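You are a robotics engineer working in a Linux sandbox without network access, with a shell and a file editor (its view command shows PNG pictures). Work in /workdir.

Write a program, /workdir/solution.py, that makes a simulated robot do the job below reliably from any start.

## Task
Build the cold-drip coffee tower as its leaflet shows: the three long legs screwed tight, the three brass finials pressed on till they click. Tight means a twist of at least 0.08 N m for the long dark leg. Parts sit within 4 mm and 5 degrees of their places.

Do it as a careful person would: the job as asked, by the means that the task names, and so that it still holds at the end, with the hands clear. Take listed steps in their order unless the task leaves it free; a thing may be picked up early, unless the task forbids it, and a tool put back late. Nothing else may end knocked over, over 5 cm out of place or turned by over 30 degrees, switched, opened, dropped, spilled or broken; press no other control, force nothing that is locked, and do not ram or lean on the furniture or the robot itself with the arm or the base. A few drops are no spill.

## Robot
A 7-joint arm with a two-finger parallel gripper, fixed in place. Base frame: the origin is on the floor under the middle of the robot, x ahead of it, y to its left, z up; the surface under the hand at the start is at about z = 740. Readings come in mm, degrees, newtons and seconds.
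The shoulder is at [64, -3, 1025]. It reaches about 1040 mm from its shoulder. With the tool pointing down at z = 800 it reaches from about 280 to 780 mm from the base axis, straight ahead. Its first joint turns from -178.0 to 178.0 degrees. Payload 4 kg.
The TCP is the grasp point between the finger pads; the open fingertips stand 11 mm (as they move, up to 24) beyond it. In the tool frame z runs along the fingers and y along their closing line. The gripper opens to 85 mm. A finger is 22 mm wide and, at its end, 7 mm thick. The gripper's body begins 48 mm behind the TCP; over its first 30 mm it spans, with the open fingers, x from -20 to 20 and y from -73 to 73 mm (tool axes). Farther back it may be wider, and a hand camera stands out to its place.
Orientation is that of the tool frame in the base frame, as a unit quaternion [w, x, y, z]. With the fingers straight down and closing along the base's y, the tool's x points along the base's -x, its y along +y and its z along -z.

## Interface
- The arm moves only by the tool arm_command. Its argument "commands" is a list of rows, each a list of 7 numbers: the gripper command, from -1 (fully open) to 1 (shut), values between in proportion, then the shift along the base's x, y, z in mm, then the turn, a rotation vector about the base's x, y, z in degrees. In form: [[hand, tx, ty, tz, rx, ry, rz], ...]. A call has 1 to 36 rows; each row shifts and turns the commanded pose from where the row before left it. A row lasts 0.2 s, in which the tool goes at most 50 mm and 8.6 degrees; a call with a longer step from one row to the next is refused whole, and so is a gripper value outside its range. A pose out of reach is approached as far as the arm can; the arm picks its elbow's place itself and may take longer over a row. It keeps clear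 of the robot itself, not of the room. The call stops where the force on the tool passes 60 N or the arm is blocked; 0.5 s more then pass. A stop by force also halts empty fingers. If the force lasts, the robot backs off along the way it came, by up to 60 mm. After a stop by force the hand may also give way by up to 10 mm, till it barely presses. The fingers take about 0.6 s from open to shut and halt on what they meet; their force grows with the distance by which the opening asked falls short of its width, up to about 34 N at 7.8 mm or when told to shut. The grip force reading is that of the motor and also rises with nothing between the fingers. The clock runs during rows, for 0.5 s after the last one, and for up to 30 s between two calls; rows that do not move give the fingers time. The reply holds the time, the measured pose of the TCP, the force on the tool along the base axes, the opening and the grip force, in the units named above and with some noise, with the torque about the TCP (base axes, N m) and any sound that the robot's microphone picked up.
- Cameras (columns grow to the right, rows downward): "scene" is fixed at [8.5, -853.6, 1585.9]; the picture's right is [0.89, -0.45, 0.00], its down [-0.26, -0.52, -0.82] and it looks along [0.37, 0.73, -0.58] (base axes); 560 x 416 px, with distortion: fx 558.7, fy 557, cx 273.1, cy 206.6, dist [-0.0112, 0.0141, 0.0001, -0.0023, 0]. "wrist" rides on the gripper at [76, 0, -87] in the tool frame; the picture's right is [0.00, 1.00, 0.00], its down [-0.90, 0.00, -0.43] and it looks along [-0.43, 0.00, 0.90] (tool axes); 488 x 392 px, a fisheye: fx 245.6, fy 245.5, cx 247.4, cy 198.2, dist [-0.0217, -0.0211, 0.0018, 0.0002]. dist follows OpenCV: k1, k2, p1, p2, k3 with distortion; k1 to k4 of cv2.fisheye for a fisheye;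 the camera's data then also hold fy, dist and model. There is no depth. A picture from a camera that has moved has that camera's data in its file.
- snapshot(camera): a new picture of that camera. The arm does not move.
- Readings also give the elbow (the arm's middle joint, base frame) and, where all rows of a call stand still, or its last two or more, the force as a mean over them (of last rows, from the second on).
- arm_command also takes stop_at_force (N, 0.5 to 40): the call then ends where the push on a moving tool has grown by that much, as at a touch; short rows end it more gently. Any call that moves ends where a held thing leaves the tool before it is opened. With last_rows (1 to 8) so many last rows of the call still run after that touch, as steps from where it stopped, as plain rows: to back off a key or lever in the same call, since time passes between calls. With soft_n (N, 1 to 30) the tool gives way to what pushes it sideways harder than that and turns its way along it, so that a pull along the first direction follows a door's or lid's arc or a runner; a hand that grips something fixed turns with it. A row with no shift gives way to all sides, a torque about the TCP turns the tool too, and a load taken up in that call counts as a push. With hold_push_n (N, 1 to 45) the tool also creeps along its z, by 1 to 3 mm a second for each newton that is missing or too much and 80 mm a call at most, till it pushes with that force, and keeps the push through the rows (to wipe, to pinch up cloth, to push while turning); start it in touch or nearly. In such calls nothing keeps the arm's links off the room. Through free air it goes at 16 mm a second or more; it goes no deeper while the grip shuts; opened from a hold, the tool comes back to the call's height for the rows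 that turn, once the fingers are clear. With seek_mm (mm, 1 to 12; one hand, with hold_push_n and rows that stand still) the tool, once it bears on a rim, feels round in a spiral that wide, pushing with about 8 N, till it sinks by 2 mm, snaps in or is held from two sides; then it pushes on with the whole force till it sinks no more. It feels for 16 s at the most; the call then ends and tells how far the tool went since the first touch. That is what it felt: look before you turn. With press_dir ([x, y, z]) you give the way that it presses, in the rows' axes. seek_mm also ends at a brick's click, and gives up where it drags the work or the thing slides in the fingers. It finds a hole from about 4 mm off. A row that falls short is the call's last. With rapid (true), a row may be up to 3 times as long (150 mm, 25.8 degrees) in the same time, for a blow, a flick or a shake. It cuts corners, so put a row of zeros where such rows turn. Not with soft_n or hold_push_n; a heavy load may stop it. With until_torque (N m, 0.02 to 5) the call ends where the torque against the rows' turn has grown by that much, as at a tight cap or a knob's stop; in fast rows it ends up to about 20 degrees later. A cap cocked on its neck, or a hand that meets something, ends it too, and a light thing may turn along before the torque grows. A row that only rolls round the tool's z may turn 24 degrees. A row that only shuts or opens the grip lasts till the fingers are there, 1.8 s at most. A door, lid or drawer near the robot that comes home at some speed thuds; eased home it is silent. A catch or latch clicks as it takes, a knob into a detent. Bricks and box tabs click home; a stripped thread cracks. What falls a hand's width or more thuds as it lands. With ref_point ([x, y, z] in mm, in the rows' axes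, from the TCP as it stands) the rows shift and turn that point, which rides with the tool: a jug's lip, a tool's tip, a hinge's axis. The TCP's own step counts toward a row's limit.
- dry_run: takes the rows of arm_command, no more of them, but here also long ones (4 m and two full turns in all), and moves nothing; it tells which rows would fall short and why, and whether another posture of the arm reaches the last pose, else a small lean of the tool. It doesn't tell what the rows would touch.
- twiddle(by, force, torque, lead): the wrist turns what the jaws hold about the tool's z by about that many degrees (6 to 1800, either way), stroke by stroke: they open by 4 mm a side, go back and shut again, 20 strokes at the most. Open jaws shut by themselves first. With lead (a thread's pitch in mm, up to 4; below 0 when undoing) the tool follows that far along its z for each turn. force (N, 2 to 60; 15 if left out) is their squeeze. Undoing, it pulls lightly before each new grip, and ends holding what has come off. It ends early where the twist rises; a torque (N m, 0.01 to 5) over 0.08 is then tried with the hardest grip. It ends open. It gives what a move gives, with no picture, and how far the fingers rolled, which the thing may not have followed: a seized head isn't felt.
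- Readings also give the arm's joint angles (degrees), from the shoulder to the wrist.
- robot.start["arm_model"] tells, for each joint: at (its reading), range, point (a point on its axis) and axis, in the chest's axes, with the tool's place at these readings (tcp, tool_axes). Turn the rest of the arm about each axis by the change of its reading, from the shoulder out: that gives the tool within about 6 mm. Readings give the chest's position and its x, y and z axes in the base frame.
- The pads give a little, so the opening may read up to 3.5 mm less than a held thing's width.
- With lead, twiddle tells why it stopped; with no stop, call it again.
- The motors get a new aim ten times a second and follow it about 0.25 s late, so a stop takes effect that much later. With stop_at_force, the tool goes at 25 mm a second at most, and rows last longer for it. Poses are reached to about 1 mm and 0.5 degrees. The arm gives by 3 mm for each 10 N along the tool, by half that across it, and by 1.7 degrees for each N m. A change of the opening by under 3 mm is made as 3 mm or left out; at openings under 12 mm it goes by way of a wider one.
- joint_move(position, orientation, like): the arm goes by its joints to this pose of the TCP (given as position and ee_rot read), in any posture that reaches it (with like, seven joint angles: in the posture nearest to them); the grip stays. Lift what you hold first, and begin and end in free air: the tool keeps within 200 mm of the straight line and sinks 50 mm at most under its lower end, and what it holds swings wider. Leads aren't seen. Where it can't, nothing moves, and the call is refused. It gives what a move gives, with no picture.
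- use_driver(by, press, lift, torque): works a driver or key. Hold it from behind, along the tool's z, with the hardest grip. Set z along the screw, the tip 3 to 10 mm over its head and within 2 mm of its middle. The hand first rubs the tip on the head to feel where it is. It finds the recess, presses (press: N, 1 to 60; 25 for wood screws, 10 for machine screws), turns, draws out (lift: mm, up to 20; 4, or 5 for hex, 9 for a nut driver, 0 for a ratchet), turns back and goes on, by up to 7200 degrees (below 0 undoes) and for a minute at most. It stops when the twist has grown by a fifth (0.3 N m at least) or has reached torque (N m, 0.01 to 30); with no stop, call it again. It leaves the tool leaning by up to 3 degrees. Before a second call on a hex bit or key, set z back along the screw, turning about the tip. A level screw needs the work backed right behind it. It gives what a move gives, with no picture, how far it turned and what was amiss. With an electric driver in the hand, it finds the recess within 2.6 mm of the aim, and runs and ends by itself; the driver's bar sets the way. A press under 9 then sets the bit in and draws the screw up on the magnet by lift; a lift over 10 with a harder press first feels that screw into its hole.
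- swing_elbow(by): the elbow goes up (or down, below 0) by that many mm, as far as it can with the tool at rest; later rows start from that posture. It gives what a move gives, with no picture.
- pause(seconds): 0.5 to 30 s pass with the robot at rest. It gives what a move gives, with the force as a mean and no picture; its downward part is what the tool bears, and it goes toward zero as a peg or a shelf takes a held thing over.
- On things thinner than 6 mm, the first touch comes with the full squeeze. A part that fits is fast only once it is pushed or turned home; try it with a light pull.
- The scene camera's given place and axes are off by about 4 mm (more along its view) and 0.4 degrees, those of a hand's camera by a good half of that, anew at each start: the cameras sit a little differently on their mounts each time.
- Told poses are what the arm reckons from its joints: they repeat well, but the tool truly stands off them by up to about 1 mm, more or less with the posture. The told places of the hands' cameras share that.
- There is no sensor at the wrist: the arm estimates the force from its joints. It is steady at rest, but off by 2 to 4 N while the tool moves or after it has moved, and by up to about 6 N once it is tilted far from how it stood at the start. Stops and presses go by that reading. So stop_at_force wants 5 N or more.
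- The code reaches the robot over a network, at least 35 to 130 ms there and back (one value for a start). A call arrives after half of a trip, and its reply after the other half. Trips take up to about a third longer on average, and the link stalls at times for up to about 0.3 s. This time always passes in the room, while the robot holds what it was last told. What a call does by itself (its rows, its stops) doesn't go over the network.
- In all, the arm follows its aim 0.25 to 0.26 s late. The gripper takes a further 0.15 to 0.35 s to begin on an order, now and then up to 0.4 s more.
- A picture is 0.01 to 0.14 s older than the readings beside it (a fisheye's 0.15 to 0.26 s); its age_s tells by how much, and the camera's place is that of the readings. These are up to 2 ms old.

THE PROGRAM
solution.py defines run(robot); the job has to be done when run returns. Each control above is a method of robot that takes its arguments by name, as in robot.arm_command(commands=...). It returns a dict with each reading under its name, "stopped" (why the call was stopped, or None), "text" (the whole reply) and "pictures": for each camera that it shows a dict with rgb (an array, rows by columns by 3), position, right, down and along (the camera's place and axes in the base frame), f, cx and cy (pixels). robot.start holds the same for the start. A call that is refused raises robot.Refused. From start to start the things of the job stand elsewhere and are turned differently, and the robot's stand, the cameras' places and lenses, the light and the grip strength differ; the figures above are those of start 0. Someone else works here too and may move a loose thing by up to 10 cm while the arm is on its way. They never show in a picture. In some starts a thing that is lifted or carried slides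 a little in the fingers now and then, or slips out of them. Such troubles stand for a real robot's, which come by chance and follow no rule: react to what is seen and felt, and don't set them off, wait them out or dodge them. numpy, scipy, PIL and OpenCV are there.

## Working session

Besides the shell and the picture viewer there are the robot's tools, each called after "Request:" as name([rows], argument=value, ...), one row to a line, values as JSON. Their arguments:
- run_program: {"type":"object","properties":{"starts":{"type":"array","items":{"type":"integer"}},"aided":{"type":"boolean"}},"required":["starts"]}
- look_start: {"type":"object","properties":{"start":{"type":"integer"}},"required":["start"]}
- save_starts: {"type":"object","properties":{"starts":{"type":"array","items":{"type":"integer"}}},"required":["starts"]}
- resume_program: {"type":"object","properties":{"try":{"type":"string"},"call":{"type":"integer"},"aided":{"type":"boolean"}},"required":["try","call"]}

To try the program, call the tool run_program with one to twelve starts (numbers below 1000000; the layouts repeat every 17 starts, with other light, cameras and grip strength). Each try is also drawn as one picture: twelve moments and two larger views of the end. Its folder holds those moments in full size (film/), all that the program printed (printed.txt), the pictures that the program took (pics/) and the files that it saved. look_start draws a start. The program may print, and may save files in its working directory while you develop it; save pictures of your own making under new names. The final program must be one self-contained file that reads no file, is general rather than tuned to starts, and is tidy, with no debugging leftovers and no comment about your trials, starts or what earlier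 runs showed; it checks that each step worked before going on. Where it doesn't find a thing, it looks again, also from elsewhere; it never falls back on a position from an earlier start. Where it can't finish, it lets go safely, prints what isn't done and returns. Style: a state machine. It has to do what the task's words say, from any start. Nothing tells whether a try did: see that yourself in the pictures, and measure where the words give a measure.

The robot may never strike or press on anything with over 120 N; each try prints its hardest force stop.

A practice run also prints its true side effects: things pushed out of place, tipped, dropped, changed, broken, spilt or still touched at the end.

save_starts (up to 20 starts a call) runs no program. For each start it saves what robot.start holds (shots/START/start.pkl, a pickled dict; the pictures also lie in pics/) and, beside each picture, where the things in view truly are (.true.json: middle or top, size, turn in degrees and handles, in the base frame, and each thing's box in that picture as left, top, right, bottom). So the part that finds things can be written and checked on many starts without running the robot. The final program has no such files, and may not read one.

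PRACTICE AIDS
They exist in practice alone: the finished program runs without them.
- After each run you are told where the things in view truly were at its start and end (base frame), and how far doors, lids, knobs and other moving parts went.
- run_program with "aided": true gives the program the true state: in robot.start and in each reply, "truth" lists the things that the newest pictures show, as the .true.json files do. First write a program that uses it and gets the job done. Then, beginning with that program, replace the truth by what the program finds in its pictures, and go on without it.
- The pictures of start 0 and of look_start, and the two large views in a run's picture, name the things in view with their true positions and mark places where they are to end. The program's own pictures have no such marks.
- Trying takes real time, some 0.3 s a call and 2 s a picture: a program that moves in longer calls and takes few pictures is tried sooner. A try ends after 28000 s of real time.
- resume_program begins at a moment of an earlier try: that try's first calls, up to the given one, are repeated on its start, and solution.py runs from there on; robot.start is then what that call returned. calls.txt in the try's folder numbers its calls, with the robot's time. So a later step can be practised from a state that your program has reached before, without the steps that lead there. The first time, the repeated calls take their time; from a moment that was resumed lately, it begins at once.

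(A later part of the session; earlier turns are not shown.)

```bash
cd /workdir; ls; ls runs | tail -5; ls runs/013_start0; cat runs/013_start0/log.txt | head -100
```

```text
dev
pics
runs
shots
solution.py
src
start0
tmp
012_start14
012_start15
012_start16
012_start9
013_start0
calls.txt
film
film.png
log.txt
pics
printed.txt
solution.py
#<function Robot.__getattr__.<locals>.call at 0x7fad9fc3ba60> t=0 [0] survey  [263.5 329.6 986.8] j 
#<function Robot.__getattr__.<locals>.call at 0x7fad906640e0> t=41 [0] calibrate  [ 297.  -506.6 1130.4] j 
    match base 1 v 6 [-2.1 -5.   0. ] [0.  0.  0.3] 1218/1661 [ 0.07  1.82  2.57 -0.26  0.32 -0.2 ] -> [475.9 145.  740. ]
#<function Robot.__getattr__.<locals>.call at 0x7fada4e03c40> t=89 [0] choose  [476.2 156.8 912.8] j 
    match long leg 1 v 1 [-0.6 -1.4 -0. ] [0. 0. 0.] 14/48 -> [652.2 -51.3 754. ]
>> step 1: the long leg is not where it was
#<function Robot.__getattr__.<locals>.call at 0x7fad906640e0> t=109 [0] recover long leg [ 679.7  -52.3 1020.5] j 
#<function Robot.__getattr__.<locals>.call at 0x7fad906640e0> t=109 [0] give_up long leg [ 679.7  -52.3 1020.5] j 
>> not done: long leg, long leg, long leg, red banded beaker, red funnel lid, walnut plate, green flanged cylinder, filter disc, short post, short post, short post, walnut plate, brass finial, brass finial, brass finial, blue banded tank, blue lid, valve pin
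real 106.37006497383118 calls <function Robot.__getattr__.<locals>.call at 0x7fad906640e0>
```

```bash
cd /workdir; wc src/*; cat src/a_head.py src/b_shapes.py
```

```text
   87   242  2193 src/a_head.py
  264  1597 11880 src/b_shapes.py
  234  1527 12556 src/c_sight.py
  176  1013  8397 src/d_arm.py
  452  2385 20948 src/e_job.py
 1213  6764 55974 total
"""Builds the cold-drip coffee tower. Lengths are in mm, angles in degrees, forces in newtons."""
from dataclasses import dataclass, field
from itertools import product

import cv2
import numpy as np
from scipy.ndimage import gaussian_filter1d
from scipy.spatial.transform import Rotation

UP = np.array([0.0, 0.0, 1.0])
TABLE = 740.0


class Trouble(Exception):
    """Something did not go as intended; the message says what was seen or felt."""


# ---------------------------------------------------------------- geometry

def unit(v):
    v = np.asarray(v, float)
    return v / (np.linalg.norm(v, axis=-1, keepdims=True) + 1e-12)


def wrap(angle):
    return (angle + 180.0) % 360.0 - 180.0


def heading(angle):
    a = np.radians(angle)
    return np.stack([np.cos(a), np.sin(a), 0 * a], -1)


def bearing(v):
    v = np.asarray(v, float)
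    return np.degrees(np.arctan2(v[..., 1], v[..., 0]))


def turn(vector):
    """The rotation matrix of a rotation vector."""
    return Rotation.from_rotvec(vector, degrees=True).as_matrix()


def turn_vector(matrix):
    return Rotation.from_matrix(matrix).as_rotvec(degrees=True)


def pointing_down(yaw, lean=0.0):
    """Tool axes with the camera's side toward `yaw` and the fingers swung that way by `lean`."""
    return turn(UP * yaw) @ turn([0, -lean, 0]) @ np.diag([1.0, -1.0, -1.0])


@dataclass
class Pose:
    p: np.ndarray
    R: np.ndarray = field(default_factory=lambda: np.eye(3))

    def __post_init__(self):
        self.p = np.array(self.p, float)

    def __call__(self, points):
        return np.asarray(points, float) @ self.R.T + self.p

    def __matmul__(self, other):
        return Pose(self(other.p), self.R @ other.R)

    def inverse(self):
        return Pose(-self.p @ self.R, self.R.T)

    def moved(self, shift):
        return Pose(self.p + shift, self.R)

    def at_height(self, z):
        return Pose([self.p[0], self.p[1], z], self.R)

    @property
    def yaw(self):
        return float(bearing(self.R[:, 0]))

    @property
    def tilt(self):
        return float(np.degrees(np.arccos(np.clip(self.R[2, 2], -1, 1))))


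def standing(x, y, z, yaw=0.0):
    return Pose([x, y, z], turn(UP * yaw))


# ---------------------------------------------------------------- shapes of the things

@dataclass
class Solid:
    """An upright block with rounded corners; with no half-sides it is a cylinder."""
    low: float
    high: float
    radius: float = 0.0
    half: tuple = (0.0, 0.0)
    centre: tuple = (0.0, 0.0)
    clear: bool = False

    def beside(self, points):
        """How far points lie outside of the block's footprint."""
        q = np.abs(points[..., :2] - self.centre) - self.half
        return np.linalg.norm(np.maximum(q, 0), axis=-1) + np.minimum(q.max(-1), 0) - self.radius

    def contains(self, points):
        return (points[..., 2] > self.low) & (points[..., 2] < self.high) & (self.beside(points) < 0)

    def skin(self, step=10.0):
        """Points on the block's walls and on its two ends."""
        if self.radius:
            outline = self.radius * heading(np.linspace(0, 360, max(8, int(6.3 * self.radius / step)), False))[:, :2]
        else:
            corners = np.array([(1, 1), (-1, 1), (-1, -1), (1, -1), (1, 1)]) * self.half
            outline = np.vstack([np.linspace(a, b, int(np.linalg.norm(b - a) / step) + 1, False)
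                                 for a, b in zip(corners, corners[1:])])
        levels = np.linspace(self.low, self.high, int((self.high - self.low) / step) + 2)
        rings = [(1.0, z) for z in levels] + [(k, z) for k in (0.66, 0.33) for z in (self.low, self.high)]
        return np.vstack([np.c_[outline * k + self.centre, np.full(len(outline), z)] for k, z in rings])


def block(x0, x1, y0, y1, low, high):
    return Solid(low, high, half=((x1 - x0) / 2, (y1 - y0) / 2), centre=((x0 + x1) / 2, (y0 + y1) / 2))


# The outlines below give, for an eye at some place, points on an edge with the edge's direction and outward side.

@dataclass
class Barrel:
    """The outline of a cylinder; `ends` tells whether its near lower and far upper arcs show."""
    colour: str
    radius: float
    low: float
    high: float
    centre: tuple = (0.0, 0.0)
    ends: tuple = (True, True)

    def edge(self, eye):
        centre = np.array([*self.centre, 0.0])
        out = heading(np.linspace(0, 360, int(np.clip(2 * self.radius, 14, 56)), False))
        near = ((eye - centre - self.radius * out) * out).sum(1) > 0
        points = centre + self.radius * out + np.outer(np.where(near, self.low, self.high), UP)
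        keep = np.where(near, *self.ends)
        parts = [(points[keep], np.cross(UP, out)[keep], out[keep])]
        distance = np.linalg.norm((eye - centre)[:2])
        levels = np.arange(self.low + 2.0, self.high - 1.0, max(2.5, (self.high - self.low) / 14))
        if distance > 2 * self.radius:
            for side in (1, -1):
                out = heading(bearing(eye - centre) + side * np.degrees(np.arccos(self.radius / distance)))
                points = centre + self.radius * out + np.outer(levels, UP)
                parts.append((points, np.tile(UP, (len(levels), 1)), np.tile(out, (len(levels), 1))))
        return [np.concatenate(column) for column in zip(*parts)]


@dataclass
class Bore:
    """The outline of a round hole; without `low` it is the upper rim alone."""
    colour: str
    radius: float
    high: float
    low: float = None
    centre: tuple = (0.0, 0.0)

    def edge(self, eye):
        centre = np.array([*self.centre, 0.0])
        out = heading(np.linspace(0, 360, int(np.clip(2 * self.radius, 12, 56)), False))
        wall_shows = ((eye - centre - self.radius * out) * out).sum(1) < 0
        z = np.where(wall_shows, self.high if self.low is None else self.low, self.high)
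        return centre + self.radius * out + np.outer(z, UP), np.cross(UP, out), -out


@dataclass
class Band:
    """A thin coloured line round a glass."""
    colour: str
    radius: float
    height: float

    def edge(self, eye):
        out = heading(np.linspace(0, 360, 60, False))
        return self.radius * out + self.height * UP, np.cross(UP, out), out


@dataclass
class Dome:
    """The outline of a ball, as far as it lies above `low`."""
    colour: str
    radius: float
    height: float
    low: float

    def edge(self, eye):
        sight = unit(eye - self.height * UP)
        across = unit(np.cross(sight, [0.01, 0.02, 1.0]))
        out = heading(np.linspace(0, 360, 20, False))[:, :2] @ np.array([across, np.cross(sight, across)])
        points = self.height * UP + self.radius * out
        keep = points[:, 2] > self.low
        return points[keep], np.cross(sight, out)[keep], out[keep]


@dataclass
class Slab:
    """The outline of a rectangular block."""
    colour: str
    solid: Solid

    def edge(self, eye):
        parts, s = [], self.solid
        for out in heading(np.arange(4) * 90.0):
            along = np.cross(UP, out)
            middle = np.array([*s.centre, 0.0]) + out * (np.abs(out[:2]) @ s.half)
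            middle[2] = s.low if (eye - middle) @ out > 0 else s.high
            steps = np.linspace(-0.9, 0.9, 24) * (np.abs(along[:2]) @ s.half)
            parts.append((middle + np.outer(steps, along), np.tile(along, (24, 1)), np.tile(out, (24, 1))))
        return [np.concatenate(column) for column in zip(*parts)]


def ring(inner, outer, centres=((0.0, 0.0),)):
    def region(xy):
        distances = [np.linalg.norm(xy - centre, axis=-1) for centre in centres]
        return np.any([(d >= inner) & (d <= outer) for d in distances], axis=0)
    return region


def rim_of(solid, inner, outer):
    def region(xy):
        distance = solid.beside(xy)
        return (distance >= inner) & (distance <= outer)
    return region


@dataclass
class Kind:
    """How a kind of thing is built, from the middle of its underside, and how it is told from others.

    Each clue is (colour, height, region, share): so large a share of the region has that colour.
    """
    name: str
    solids: list
    outlines: list
    clues: list
    rests_at: float = TABLE
    turns: int = 0

    @property
    def height(self):
        return max(solid.high for solid in self.solids)

    @property
    def reach(self):
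        return max(solid.radius + max(np.abs(solid.centre) + solid.half) for solid in self.solids)


STUDS = np.array([(57.5, 0.0), (-34.4, -59.4), (-34.4, 59.4)])
BASE_SLAB = block(-61.0, 83.6, -83.0, 83.0, 0.0, 23.0)
PLATE_SLAB = block(-49.8, 73.2, -75.0, 75.0, 0.0, 8.0)
RACK_SLAB = block(-58.0, 58.0, -82.0, 82.0, 0.0, 14.0)
STAND_SLAB = block(-30.0, 30.0, -30.0, 30.0, 0.0, 12.0)

BASE = Kind(
    "base", [BASE_SLAB, Solid(23, 29, 33.5, clear=True)] + [Solid(23, 34, 2.5, centre=tuple(s)) for s in STUDS],
    [Slab("grey", BASE_SLAB), Barrel("brass", 33.7, 23, 30), Bore("brass", 30.7, 30, 23)]
    + [Barrel("brass", 2.3, 23, 34.5, tuple(s)) for s in STUDS],
    [("brass", 27, ring(30, 34), 0.7), ("grey", 23, ring(40, 54), 0.8), ("grey", 23, rim_of(BASE_SLAB, -12, -3), 0.95),
     ("table", 16, rim_of(BASE_SLAB, 8, 18), 0.9)], turns=360)
RACK = Kind(
    "rack", [RACK_SLAB], [Slab("wood", RACK_SLAB)],
    [("wood", 14, rim_of(RACK_SLAB, -14, -3), 0.9), ("wood", 14, rim_of(RACK_SLAB, -60, -14), 0.6),
     ("table", 10, rim_of(RACK_SLAB, 6, 16), 0.85)], turns=180)
STAND = Kind(
    "stand", [STAND_SLAB, Solid(12, 72, 8)], [Slab("wood", STAND_SLAB)],
    [("wood", 12, rim_of(STAND_SLAB, -14, -3), 0.9), ("table", 8, rim_of(STAND_SLAB, 6, 14), 0.85),
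     ("brass", 55, ring(0, 5), 0.7)], turns=90)
PLATE = Kind(
    "walnut plate", [PLATE_SLAB],
    [Slab("walnut", PLATE_SLAB), Bore("walnut", 24.5, 8, 0)],
    [("walnut", 8, rim_of(PLATE_SLAB, -14, -3), 0.98), ("not walnut", 5, ring(0, 19), 0.95),
     ("walnut", 8, ring(29, 44), 0.95), ("not walnut", 5, rim_of(PLATE_SLAB, 5, 15), 0.95)], 758.0, 360)
LEG = Kind(
    "long leg", [Solid(0, 115, 9), Solid(115, 141, 3.6)],
    [Barrel("walnut", 8.8, 0, 115, ends=(True, False)), Barrel("brass", 3.6, 119, 137, ends=(False, False))],
    [("walnut", 105, ring(0, 5), 0.8), ("walnut", 70, ring(0, 5), 0.8), ("walnut", 30, ring(0, 5), 0.8),
     ("brass", 132, ring(0, 2.5), 0.5), ("not walnut", 90, ring(16, 22), 0.6)], 754.0)
POST = Kind(
    "short post", [Solid(0, 86, 9), Solid(86, 104, 3.6)],
    [Barrel("black", 8.8, 0, 86, ends=(True, False)), Barrel("brass", 3.6, 89, 100, ends=(False, False))],
    [("black", 72, ring(0, 5), 0.7), ("black", 45, ring(0, 5), 0.7), ("black", 20, ring(0, 5), 0.7),
     ("brass", 98, ring(0, 2.5), 0.4), ("not black", 60, ring(16, 22), 0.6)], 754.0)
BEAKER = Kind(
    "red banded beaker", [Solid(0, 75, 29, clear=True)], [Band("red line", 29.0, 65.0)],
    [("red line", 65, ring(27.5, 30.5), 0.45), ("not red line", 65, ring(0, 22), 0.9),
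     ("not red", 65, ring(20, 36), 0.8), ("table", 20, ring(40, 54), 0.6)])
TANK = Kind(
    "blue banded tank", [Solid(0, 12, 23.5, clear=True), Solid(12, 80, 30, clear=True)], [Band("blue line", 30.0, 68.0)],
    [("blue line", 68, ring(28.5, 31.5), 0.45), ("not table", 10, ring(0, 20), 0.6),
     ("not blue", 12, ring(0, 26), 0.8), ("table", 20, ring(40, 54), 0.6)])
CYLINDER = Kind(
    "green flanged cylinder", [Solid(0, 58, 23.3, clear=True), Solid(20, 24, 29, clear=True)],
    [Barrel("green", 29.0, 20, 24)],
    [("green", 22, ring(24, 28.5), 0.6), ("not green", 22, ring(34, 40), 0.9), ("not green", 22, ring(0, 16), 0.8)])
RED_LID = Kind(
    "red funnel lid", [Solid(0, 6, 25), Solid(6, 15, 29)], [Barrel("red", 29.0, 6, 15)],
    [("red", 13, ring(12, 26), 0.95), ("not red", 11, ring(35, 42), 0.9), ("table", 11, ring(37, 44), 0.3)])
BLUE_LID = Kind(
    "blue lid", [Solid(0, 6, 26), Solid(6, 15, 30)], [Barrel("blue", 30.0, 6, 15), Bore("blue", 4.5, 15)],
    [("blue", 15, ring(9, 27), 0.95), ("not blue", 11, ring(36, 43), 0.9), ("table", 11, ring(38, 45), 0.3)])
FILTER = Kind(
    "filter disc", [Solid(0, 3, 19), Solid(3, 57, 1.5), Solid(57, 70, 6.5)], [Barrel("white", 19.0, 0, 3)],
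    [("white", 3, ring(5, 16), 0.85), ("not white", 3, ring(23, 29), 0.9), ("table", 3, ring(24, 30), 0.6)])
FINIAL = Kind(
    "brass finial", [Solid(0, 20, 9.5)], [Barrel("brass", 9.5, 0, 12, ends=(True, False)), Dome("brass", 9.5, 10.5, 12.0)],
    [("brass", 10, ring(0, 7), 0.85), ("not brass", 10, ring(16, 22), 0.9), ("table", 10, ring(17, 24), 0.6)])
VALVE = Kind(
    "valve pin", [Solid(0, 88, 3), Solid(88, 105, 9)], [Barrel("brass", 9.0, 88, 105)],
    [("brass", 97, ring(0, 6), 0.8), ("not brass", 97, ring(15, 21), 0.6), ("wood", 0, ring(14, 26), 0.8)], 752.0)


LEAFLET = Kind(
    "leaflet", [block(32 * k - 4, 32 * k + 32, -215, 215, 0, 66 * (k + 1)) for k in range(4)], [],
    [("not table", 0, rim_of(block(6, 30, -200, 200, 0, 0), -99, 0), 0.98),
     ("white", 0, rim_of(block(2, 14, -200, 200, 0, 0), -99, 0), 0.7),
     ("table", 0, rim_of(block(-30, -6, -200, 200, 0, 0), -99, 0), 0.9),
     ("table", 0, ring(0, 10, ((6, -228), (6, 228))), 0.8)], turns=360)


@dataclass(eq=False)
class Thing:
    kind: Kind
    pose: Pose

    def obstacles(self):
        return [(self.pose, solid) for solid in self.kind.solids]


def fingertips(opening):
    """How far the fingertips stand beyond the TCP."""
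    return np.sqrt(57.15 ** 2 - (opening / 2 - 5.44) ** 2) - 32.9


def hand_solids(opening):
    """The gripper and its camera in the tool's frame."""
    pad, tip = opening / 2, fingertips(opening)
    solids = [Solid(-330, -100, 48), Solid(-100, -72, 38), block(-30, 30, -42, 42, -100, -70), block(30, 92, -16, 16, -125, -80),
              block(-56, -30, -25, 25, -125, -78)]
    for side in (1, -1):
        for depth, inner, outer, low, high in ((11, pad, pad + 8, tip - 30, tip), (13, pad, pad + 19, tip - 42, tip - 30),
                                               (20, pad + 2, pad + 31, tip - 60, tip - 40),
                                               (20, 10, max(pad + 31, 52), -95, tip - 60)):
            solids.append(block(-depth, depth, *sorted((side * inner, side * outer)), low, high))
    return solids
```

```bash
cd /workdir; cat src/c_sight.py
```

```text
# ---------------------------------------------------------------- seeing

def ramp(x, nothing, full):
    return np.clip((x - nothing) / (full - nothing), 0, 1)


def ridge(x):
    return cv2.morphologyEx(x, cv2.MORPH_TOPHAT, cv2.getStructuringElement(cv2.MORPH_ELLIPSE, (13, 13)))


# How much a pixel has of each colour, from log(red / green), log(blue / green) and log(brightness),
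# all taken against the green of the table.
COLOURS = {
    "table": lambda r, b, v: ramp(np.hypot(r, b), 0.08, 0.045),
    "red": lambda r, b, v: ramp(r, 0.52, 0.7),
    "blue": lambda r, b, v: ramp(b, 0.2, 0.34) * ramp(r, 0.12, 0.0),
    "green": lambda r, b, v: ramp(-r - b, 0.06, 0.17) * ramp(b, 0.0, -0.03),
    "white": lambda r, b, v: ramp(r, 0.06, 0.11) * ramp(r, 0.29, 0.23) * ramp(b, -0.07, -0.02) * ramp(v, -0.08, 0.1),
    "brass": lambda r, b, v: ramp(b, -0.03, -0.1) * ramp(r, 0.04, 0.1) * ramp(r, 0.42, 0.33),
    "wood": lambda r, b, v: ramp(b, -0.07, -0.13) * ramp(r, 0.16, 0.23) * ramp(r, 0.42, 0.35) * ramp(v, -0.9, -0.6),
    "walnut": lambda r, b, v: ramp(r, 0.29, 0.36) * ramp(r, 0.8, 0.68) * ramp(v, 0.05, -0.15),
    "grey": lambda r, b, v: ramp(r, 0.05, 0.1) * ramp(r, 0.33, 0.27) * ramp(b, -0.08, -0.01) * ramp(v, 0.25, 0.05),
    "black": lambda r, b, v: ramp(v, -0.55, -0.8) * ramp(r, 0.38, 0.3),
    "red line": lambda r, b, v: ramp(ridge(r), 0.04, 0.13) * ramp(b, -0.09, -0.03),
    "blue line": lambda r, b, v: ramp(ridge(b - r / 2), 0.05, 0.14) * ramp(b, 0.0, 0.06),
}


def sample(image, pixels, interpolation=cv2.INTER_LINEAR):
    pixels = np.asarray(pixels, np.float32)
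    return cv2.remap(image, pixels[..., 0], pixels[..., 1], interpolation)


class View:
    """One picture of the wrist camera."""

    def __init__(self, picture, table_colour):
        self.picture = picture
        left, _, right = np.linalg.svd(np.array([picture["right"], picture["down"], picture["along"]], float).T)
        self.told = Pose(picture["position"], left @ right)
        self.camera = self.told
        rgb = picture["rgb"].astype(np.float32)
        soft = cv2.GaussianBlur(rgb, (0, 0), 0.7)
        red, green, blue = soft.transpose(2, 0, 1)
        table = (green > 1.06 * red) & (green > blue) & (green > 50)
        self.table_colour = np.median(soft[table], 0) if table.sum() > 4000 else table_colour
        logs = np.log((soft + 4) / (self.table_colour + 4))
        self.hue = (logs[..., 0] - logs[..., 1], logs[..., 2] - logs[..., 1], logs.mean(2))
        level = rgb / self.table_colour
        self.contrast = np.dstack([level[..., 0] - level[..., 1], level[..., 2] - level[..., 1], 0.35 * level.mean(2)])
        rows, columns = np.indices(green.shape)
        self.open = np.zeros(green.shape, np.float32)
        self.open[3:-3, 3:-3] = (np.hypot(columns - picture["cx"], rows - picture["cy"]) < 0.96 * picture["f"])[3:-3, 3:-3]
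        self.colours = {}

    def mount(self, error):
        """Allows for the camera sitting off its told place by a shift and a turn."""
        self.camera = self.told @ Pose(error[:3], turn(error[3:]))

    def project(self, points, camera=None):
        x, y, z = np.moveaxis((camera or self.camera).inverse()(points), -1, 0)
        radius = np.hypot(x, y) + 1e-9
        angle = np.minimum(np.arctan2(radius, z), 1.5)
        k, square = self.picture["dist"], angle * angle
        scale = angle * (1 + square * (k[0] + square * (k[1] + square * (k[2] + square * k[3])))) / radius
        return np.stack([self.picture["f"] * x * scale + self.picture["cx"],
                         self.picture["fy"] * y * scale + self.picture["cy"]], -1)

    def hide(self, pose, solids):
        """Marks what these solids cover as unseen."""
        for solid in solids:
            points = pose(solid.skin(6.0))
            points = points[self.camera.inverse()(points)[:, 2] > 25]
            if len(points) > 2:
                hull = cv2.convexHull(np.round(self.project(points)).astype(np.int32))
                cv2.fillConvexPoly(self.open, hull, 0)
                cv2.polylines(self.open, [hull], True, 0, 5)

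    def colour(self, name):
        if name not in self.colours:
            self.colours[name] = 1 - self.colour(name[4:]) if name.startswith("not ") else COLOURS[name](*self.hue)
        return self.colours[name]


class Chart:
    """The colours that several views show on level planes over a square patch of the table."""

    def __init__(self, views, centre, reach, cell=2.0):
        self.views, self.cell, self.layers = views, cell, {}
        count = 4 * int(np.ceil(reach / cell / 2))
        self.xy = self.grid(count) + np.asarray(centre)[:2]

    def grid(self, count):
        steps = (np.arange(count) - (count - 1) / 2) * self.cell
        return np.stack(np.meshgrid(steps, steps, indexing="ij"), -1)

    def layer(self, colour, z):
        """The mean of a colour over the views, and where any view shows that plane."""
        if (colour, z) not in self.layers:
            coarse = cv2.resize(self.xy, None, fx=0.25, fy=0.25)
            points = np.dstack([coarse, np.full(coarse.shape[:2], z)])
            total = weights = 0
            for view in self.views:
                nearness = (400 / np.linalg.norm(points - view.camera.p, axis=-1)) ** 4
                lookup = cv2.resize(np.dstack([view.project(points), nearness]).astype(np.float32), None, fx=4, fy=4)
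                weight = sample(view.open, lookup[..., :2]) * lookup[..., 2]
                total = total + weight * sample(view.colour(colour), lookup[..., :2])
                weights = weights + weight
            seen = (weights > 0.03).astype(np.float32)
            self.layers[colour, z] = seen * total / (weights + 1e-6), seen
        return self.layers[colour, z]

    def likeness(self, kind, z, yaw):
        """For each cell, how well a thing of that kind standing there would explain the colours; 1 is very well."""
        product = 1.0
        for colour, height, region, share in kind.clues:
            kernel = region(self.grid(2 * int((kind.reach + 36) / self.cell) + 1) @ turn(UP * yaw)[:2, :2])
            margin = min(np.argmax(edge) for edge in (kernel.any(0), kernel.any(1), kernel.any(0)[::-1], kernel.any(1)[::-1]))
            kernel = kernel[margin:len(kernel) - margin, margin:len(kernel) - margin].astype(np.float32)
            amount, seen = (cv2.filter2D(plane, -1, kernel / kernel.sum(), borderType=cv2.BORDER_CONSTANT)
                            for plane in self.layer(colour, z + height))
            met = np.maximum(amount, 0) / np.maximum(seen, 0.5) / share
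            product = product * np.minimum(met, 0.8 + 0.2 * met)
        return product

    def find(self, kind, count=1, z=None, yaws=None, allowed=True):
        """The likeliest places of such things, as (likeness, pose)."""
        z = kind.rests_at if z is None else z
        yaws = np.arange(0.0, max(kind.turns, 1), 6.0) if yaws is None else np.asarray(yaws)
        scores = np.array([self.likeness(kind, z, yaw) for yaw in yaws])
        best, found = scores.max(0) * allowed, []
        for _ in range(count):
            cell = np.unravel_index(best.argmax(), best.shape)
            found.append((float(best[cell]), standing(*self.xy[cell], z, yaws[scores[:, cell[0], cell[1]].argmax()])))
            best = best * (np.linalg.norm(self.xy - self.xy[cell], axis=-1) > kind.reach + 8)
        return found


def blocked(points, eye, things):
    """Which of the points are hidden from the eye by opaque things."""
    steps = np.r_[2:60:2.5, 60:240:5]
    rays = points[:, None] + unit(eye - points)[:, None] * steps[:, None]
    low, high = rays.min((0, 1)) - 120, rays.max((0, 1)) + 120
    hidden = np.zeros(len(points), bool)
    for thing in things:
        if (thing.pose.p > low).all() and (thing.pose.p < high).all():
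            local = thing.pose.inverse()(rays)
            for solid in thing.kind.solids:
                if not solid.clear:
                    hidden |= solid.contains(local).any(1)
    return hidden


def find_edges(view, pixels, normals, colour, search):
    """How far along each normal the edge of that colour lies, in pixels, and whether there is one."""
    steps = np.arange(-search - 5, search + 5.1, 0.5)
    line = pixels[:, None] + steps[:, None] * normals[:, None]
    along = normals[:, None, ::-1] * (1, -1)
    contrast = sum(sample(view.contrast, line + k * along, cv2.INTER_CUBIC) for k in (-1, 0, 1)) / 3
    member = sum(sample(view.colour(colour), line + k * along) for k in (-1, 0, 1)) / 3
    if colour.endswith("line"):
        tint = contrast[..., 0] if colour == "red line" else contrast[..., 1] - contrast[..., 0] / 2
        strength = np.maximum(gaussian_filter1d(tint, 3) - gaussian_filter1d(tint, 8), 0)
        belief = member
    else:
        strength = np.linalg.norm(gaussian_filter1d(contrast, 1.6, axis=1, order=1), axis=2)
        belief = np.maximum(np.roll(member, 4, 1) - np.roll(member, -4, 1), 0)
    peak = (strength >= np.roll(strength, 1, 1)) & (strength > np.roll(strength, -1, 1)) & (np.abs(steps) <= search)
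    best = (peak * belief * np.sqrt(strength) * (1 - 0.3 * (steps / (search + 5)) ** 2)).argmax(1)
    best, row = np.clip(best, 1, len(steps) - 2), np.arange(len(pixels))
    before, at, after = (strength[row, best + k] for k in (-1, 0, 1))
    offsets = steps[best] + 0.25 * (before - after) / np.minimum(before - 2 * at + after, -1e-9)
    found = peak[row, best] & (belief[row, best] > 0.25) & (at > 0.004)
    return np.where(found, offsets, 0.0), found


@dataclass
class Match:
    """What fitting outlines to pictures gave: the things' shift, the camera's, and the points looked for and met."""
    change: Pose
    mount: np.ndarray
    shown: int
    met: int

    @property
    def share(self):
        return self.met / max(self.shown, 1)


def match(views, things, others, pivot, spread, searches=(8, 5, 3, 2), mount_spread=(0,) * 6):
    """Shifts and turns a group of things about `pivot` till their outlines lie on the edges in the views.

    `spread` tells how far the group may be off, along and about the pivot's axes.
    """
    spread = np.r_[spread, mount_spread, 0.3]
    free, x = np.flatnonzero(spread), np.zeros(13)

    def change(state):
        return pivot @ Pose(state[:3], turn(state[3:6])) @ pivot.inverse()

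    def pixels_of(view, points, state):
        return view.project(change(state)(points), view.camera @ Pose(state[6:9], turn(state[9:12])))

    for search in searches:
        slopes, offsets, shown = [], [], 0
        for view in views:
            eye = change(x).inverse()(view.camera.p)
            for thing in things:
                for outline in thing.kind.outlines:
                    points, along, out = outline.edge(thing.pose.inverse()(eye))
                    if not len(points):
                        continue
                    points, along, out = thing.pose(points), along @ thing.pose.R.T, out @ thing.pose.R.T
                    pixels = pixels_of(view, points, x)
                    normals = unit(pixels_of(view, points + 0.1 * along, x) - pixels)[:, ::-1] * (1, -1)
                    normals *= np.sign(((pixels_of(view, points + 0.1 * out, x) - pixels) * normals).sum(1))[:, None]
                    visible = sample(view.open, pixels[None])[0] > 0.99
                    if visible.any():
                        visible &= ~blocked(points + out, eye, [t for t in (*things, *others) if t is not thing])
                    offset, found = find_edges(view, pixels, normals, outline.colour, search)
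                    slope = [((pixels_of(view, points, x + 0.01 * step) - pixels) * normals).sum(1) / 0.01
                             for step in np.eye(13)[free[:-1]]]
                    swells = np.full(len(points), float(not isinstance(outline, Band)))
                    slopes.append(np.array([*slope, swells]).T[visible & found])
                    offsets.append((offset - swells * x[12])[visible & found])
                    shown += int(visible.sum())
        slopes, offsets, step = np.vstack(slopes), np.concatenate(offsets), np.zeros(len(free))
        for scale in np.linspace(search / 2, max(0.5, search / 6), 6):
            weighted = slopes.T / (1 + ((offsets - slopes @ step) / scale) ** 2)
            step = np.linalg.solve(weighted @ slopes + np.diag(spread[free] ** -2.0),
                                   weighted @ offsets - x[free] / spread[free] ** 2)
        x[free] += step
    return Match(change(x), x[6:12], shown, int((np.abs(offsets - slopes @ step) < 1.0).sum()))
```

```bash
cd /workdir; cat src/d_arm.py; cat dev/hook.py dev/replay.py dev/build.sh
```

```text
# ---------------------------------------------------------------- moving

SHOULDER = np.array([60.0, 0.0, 1025.0])
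UPPER_ARM, FOREARM, WRIST_TO_TCP = 420.8, 314.3, 309.5
WIDE_OPEN = 85.0


def posture(position, axes):
    """The seven joint angles, with the elbow up, for tool positions and axes (which broadcast)."""
    wrist = position - WRIST_TO_TCP * axes[..., 2] - SHOULDER
    distance, azimuth = np.linalg.norm(wrist, axis=-1), bearing(wrist)
    elbow = np.arccos(np.clip((distance ** 2 - UPPER_ARM ** 2 - FOREARM ** 2) / (2 * UPPER_ARM * FOREARM), -1, 1))
    shoulder = np.arccos(wrist[..., 2] / distance) - np.arctan2(FOREARM * np.sin(elbow), UPPER_ARM + FOREARM * np.cos(elbow))
    forearm = heading(azimuth) * np.sin(shoulder + elbow)[..., None] + UP * np.cos(shoulder + elbow)[..., None]
    side = heading(azimuth + 90)
    x, z, under = axes[..., 0], axes[..., 2], np.cross(side, forearm)
    twist = np.arctan2(-(z * side).sum(-1), (z * under).sum(-1))
    bend = np.arccos(np.clip((z * forearm).sum(-1), -1, 1))
    hinge = side * np.cos(twist)[..., None] + under * np.sin(twist)[..., None]
    roll = np.arctan2((x * hinge).sum(-1), (x * np.cross(z, hinge)).sum(-1))
    return np.stack([azimuth, *np.degrees([shoulder, 0 * elbow, elbow, twist, bend, roll])], -1)


def slack(position, axes):
    """By how many degrees the tightest joint stays inside its working range; below 0 is out of reach."""
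    _, _, _, elbow, twist, bend, roll = np.moveaxis(posture(position, axes), -1, 0)
    return np.min([elbow - 22, 138 - elbow, 112 - bend, bend - 12, 120 - np.abs(twist), 155 - np.abs(roll)], axis=0)


def skin_of(solids, step=9.0):
    return np.vstack([solid.skin(step) for solid in solids])


def gaps(points, things):
    """For each solid of the things: how far points (..., N, 3) lie beside it and above it."""
    middle = points.mean(-2)[..., :2]
    for thing in things:
        for pose, solid in thing.obstacles():
            if solid.beside(pose.inverse()(np.insert(middle, 2, pose.p[2], axis=-1))).min() < 190:
                local = pose.inverse()(points)
                yield solid.beside(local), local[..., 2] - solid.high


def crowding(points, things):
    """A cost for how near the points come to things; 100 or more where they would touch."""
    cost = np.zeros(points.shape[:-2])
    for beside, above in gaps(points, things):
        gap = np.maximum(beside, above).min(-1)
        cost += 6 * np.maximum(1 - gap / 18, 0) ** 2 + 100 * (gap < 2.4)
    return cost


def split_axes(pose):
    """A tool pose as distance and azimuth from the shoulder, roll, and the swing of the fingers off the vertical."""
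    azimuth = bearing(pose.p - SHOULDER)
    axes = turn(-UP * azimuth) @ pose.R
    swing = unit(np.cross(-UP, axes[:, 2])) * np.degrees(np.arccos(np.clip(-axes[2, 2], -1, 1)))
    return np.r_[np.linalg.norm((pose.p - SHOULDER)[:2]), azimuth, bearing((turn(-swing) @ axes)[:, 0]), swing]


def route(start, goal, body, things):
    """Poses that take `body` (points in the tool's frame) up, over the things and down to `goal`; None if there are none."""
    first, last = split_axes(start), split_axes(goal)
    count = int(max(np.linalg.norm(goal.p - start.p) / 14, abs(last[2] - first[2]) / 5, 3)) + 1
    share = np.linspace(0, 1, count)
    for inward in (0, 70, 140, 210):
        course = first + np.outer(share, last - first)
        course[:, 0] -= inward * np.sin(np.pi * share) ** 0.6
        places = SHOULDER * (1, 1, 0) + heading(course[:, 1]) * course[:, :1]
        axes = np.array([turn(UP * c[1]) @ turn(c[3:]) @ pointing_down(c[2]) for c in course])
        points = places[:, None] + body @ axes.transpose(0, 2, 1)
        lowest = points[..., 2].min(1)
        needed = TABLE + 15 - lowest
        for beside, above in gaps(points, things):
            needed = np.maximum(needed, np.where(beside < 12, 14 - above, 0).max(1))
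        cruise = max(needed.max(), (TABLE + 135 - lowest).max(), goal.p[2])
        wished = np.maximum(cruise, start.p[2] + share * (cruise - start.p[2]))
        levels = wished[:, None] - np.arange(0, 300, 5)
        possible = (slack(places[:, None] + levels[..., None] * UP, axes[:, None]) > 0) & (levels >= needed[:, None])
        if possible.any(1).all():
            heights = levels[np.arange(count), possible.argmax(1)]
            return [Pose(place + z * UP, R) for place, z, R in zip(places, heights, axes)] + [goal]
    return None


class Arm:
    """The robot's controls, with the latest reading and what it has heard."""

    def __init__(self, robot):
        self.robot, self.reading = robot, robot.start
        self.asked = WIDE_OPEN
        self.heard = ""

    @property
    def pose(self):
        w, x, y, z = self.reading["ee_rot"]
        return Pose(self.reading["position"], Rotation.from_quat([x, y, z, w]).as_matrix())

    @property
    def opening(self):
        return self.reading["opening"]

    @property
    def force(self):
        return np.array(self.reading["wrist_force"])

    def note(self, reading):
        self.reading = reading
        self.heard += str(reading.get("heard") or "")

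    def send(self, steps, **options):
        """Runs steps of shift and turn with the grip as it is; tells why they were stopped, if they were."""
        hand = float(np.clip(1 - 2 * self.asked / WIDE_OPEN, -1, 1))
        rows = [[hand, *map(float, step)] for step in steps]
        for first in range(0, len(rows), 36):
            self.note(self.robot.arm_command(commands=rows[first:first + 36], **options))
            if self.reading["stopped"]:
                break
        return self.reading["stopped"]

    def rest(self, rows=2, **options):
        return self.send(np.zeros((rows, 6)), **options)

    def grip(self, opening):
        self.asked = min(opening, WIDE_OPEN)
        self.rest(1)

    def steps_to(self, poses, pace):
        """Steps through the poses, with a halt at each sharp corner."""
        steps, here, direction = [], self.pose, np.zeros(3)
        for pose in poses:
            step = np.r_[pose.p - here.p, turn_vector(pose.R @ here.R.T)]
            if steps and unit(step[:3]) @ direction < 0.7:
                steps.append(np.zeros(6))
            count = int(max(np.linalg.norm(step[:3]) / pace, np.linalg.norm(step[3:]) / 8)) + 1
            steps += [step / count] * count
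            here, direction = pose, unit(step[:3])
        return steps

    def follow(self, poses, pace=30.0):
        """Moves through free air."""
        if self.send(self.steps_to(poses, pace) + [np.zeros(6)]):
            raise Trouble(f"the arm was stopped on its way: {self.reading['stopped']}")
        if np.linalg.norm(self.pose.p - poses[-1].p) > 12:
            raise Trouble("the arm fell short of its aim")

    def settle(self, target, point=(0, 0, 0)):
        """Corrects till that point of the tool's frame is where it would be with the tool at `target`."""
        for _ in range(8):
            error, twist = target(point) - self.pose(point), turn_vector(target.R @ self.pose.R.T)
            askew = np.linalg.norm(twist) > 0.6
            if np.linalg.norm(error * (1, 1, 0.4)) < 0.35 and not askew:
                return
            step = np.r_[target.p - self.pose.p, twist] if askew else np.r_[error, 0, 0, 0]
            count = int(max(np.linalg.norm(step[:3]) / 15, np.linalg.norm(step[3:]) / 5)) + 1
            self.send([step * (1.0 if count > 1 else 0.7) / count] * count + [np.zeros(6)])

    def feel(self, shift, force=7.0, pace=1.0):
        """Moves by `shift` or till something is touched; tells whether it was."""
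        count = int(np.linalg.norm(shift) / pace) + 1
        return bool(self.send([np.r_[np.asarray(shift) / count, 0, 0, 0]] * count, stop_at_force=force))

    def press(self, force, rows=8, **options):
        self.rest(rows, hold_push_n=force, press_dir=[0, 0, -1], **options)

    def raise_elbow(self):
        if abs(self.reading["joint angles"][2]) > 20:
            self.note(self.robot.swing_elbow(by=300))

    def unfold(self, pose):
        """Goes by the joints to the pose, in the posture that the rest of the job uses."""
        x, y, z, w = Rotation.from_matrix(pose.R).as_quat().tolist()
        self.note(self.robot.joint_move(position=pose.p.tolist(), orientation=[w, x, y, z],
                                        like=posture(pose.p, pose.R).tolist()))


# ======== development only
import pickle, time, traceback, builtins
_log=open('log.txt','w')
def dbg(*a):
    builtins.print(*a,file=_log,flush=True)
def print(*a):
    builtins.print(*a); dbg('>>',*a)
np.set_printoptions(precision=1,suppress=True,linewidth=200)
class Rec:
    def __init__(s,r): s.r=r; s.start=r.start; s.Refused=r.Refused; s.n=0; s.f=open('rec.pkl','wb'); s.truth={}; s.keep(r.start,'start',{})
    def keep(s,o,name,k):
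        pickle.dump((name,k,{a:b for a,b in o.items()}),s.f); s.f.flush()
        if o.get('truth'): s.truth=o['truth']
    def __getattr__(s,name):
        def call(**k):
            o=getattr(s.r,name)(**k); s.n+=1; s.keep(o,name,k)
            if name!='snapshot' and (o.get('stopped') or o.get('heard') or 'hold_push_n' in k or name=='swing_elbow'):
                ex=[l for l in o['text'].split('\n') if l.split(':')[0] not in ('t','position','ee_rot','wrist_force','ft_torque','opening','finger_force','joint angles','elbow','chest position','chest axes') and not l.startswith('joints allow')]
                dbg(f'    #{s.n}',name,{a:b for a,b in k.items() if a not in('commands','press_dir')},o['position'],'F',o['wrist_force'],'o',o['opening'],str(ex)[:200], o['joint angles'] if name=='swing_elbow' else '')
            return o
        return call
def _state(name):
    f=getattr(Job,name)
    def g(self):
        dbg(f'#{self.robot.n} t={self.arm.reading["t"]:.0f} [{len(self.built)}] {name}',self.part.kind.name if self.part else '',self.arm.pose.p, 'j',np.round(self.arm.reading['joint angles']).astype(int) if name in('carry','seat') else '')
        return f(self)
    setattr(Job,name,g)
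for _n in [n for n in 'survey calibrate choose grasp carry seat screw snap_on check recover give_up finish search release rescue'.split() if hasattr(Job,n)]: _state(_n)
_match=match
def match(views,things,others,pivot,spread,*a,**k):
    r=_match(views,things,others,pivot,spread,*a,**k); d=pivot.inverse()@r.change@pivot
    dbg('    match',things[-1].kind.name[:12],len(things),'v',len(views),d.p,turn_vector(d.R),f'{r.met}/{r.shown}',*( [np.array2string(r.mount,precision=2)] if r.mount.any() else []),'->',(r.change@things[-1].pose).p)
    return r
_plan=Job.plan
def plan(self,part,seat,entry):
    t=time.time(); r=_plan(self,part,seat,entry)
    if r: T=part.pose@r[2]; dbg(f'    plan cost {r[0]:.1f} grip {r[1].middle} yaw {T.yaw:.0f} lean {np.degrees(np.arcsin(T.R[2,0])):.0f} spin {r[3]} {time.time()-t:.1f}s')
    else: dbg('    plan none')
    return r
Job.plan=plan
def run(robot):
    job=Job(Rec(robot) if not hasattr(robot,'n') else robot); t=time.time()
    try: job.run()
    except Exception: dbg(traceback.format_exc()); raise
    dbg('real',time.time()-t,'calls',job.robot.n)
import sys,pickle,os
class Refused(Exception): pass
class End(BaseException): pass
def records(run):
    with open(f'/workdir/runs/{run}/rec.pkl','rb') as f:
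        while True:
            try: yield pickle.load(f)
            except EOFError: return
class Replay:
    Refused=Refused
    def __init__(s,run): s.it=records(run); s.start=next(s.it)[2]; s.n=0; s.truth={}
    def __getattr__(s,name):
        def call(**k):
            try: n,kk,o=next(s.it)
            except StopIteration: raise End('end')
            if n!=name: raise End(f'diverged at {s.n}: {name} vs {n}')
            s.n+=1; return o
        return call
#!/bin/bash
cd /workdir; cat src/[a-z]_*.py > dev/sol.py
if [ "$1" == final ]; then cp dev/sol.py solution.py; else cat dev/sol.py dev/${1:-hook}.py > solution.py 2>/dev/null; fi
```

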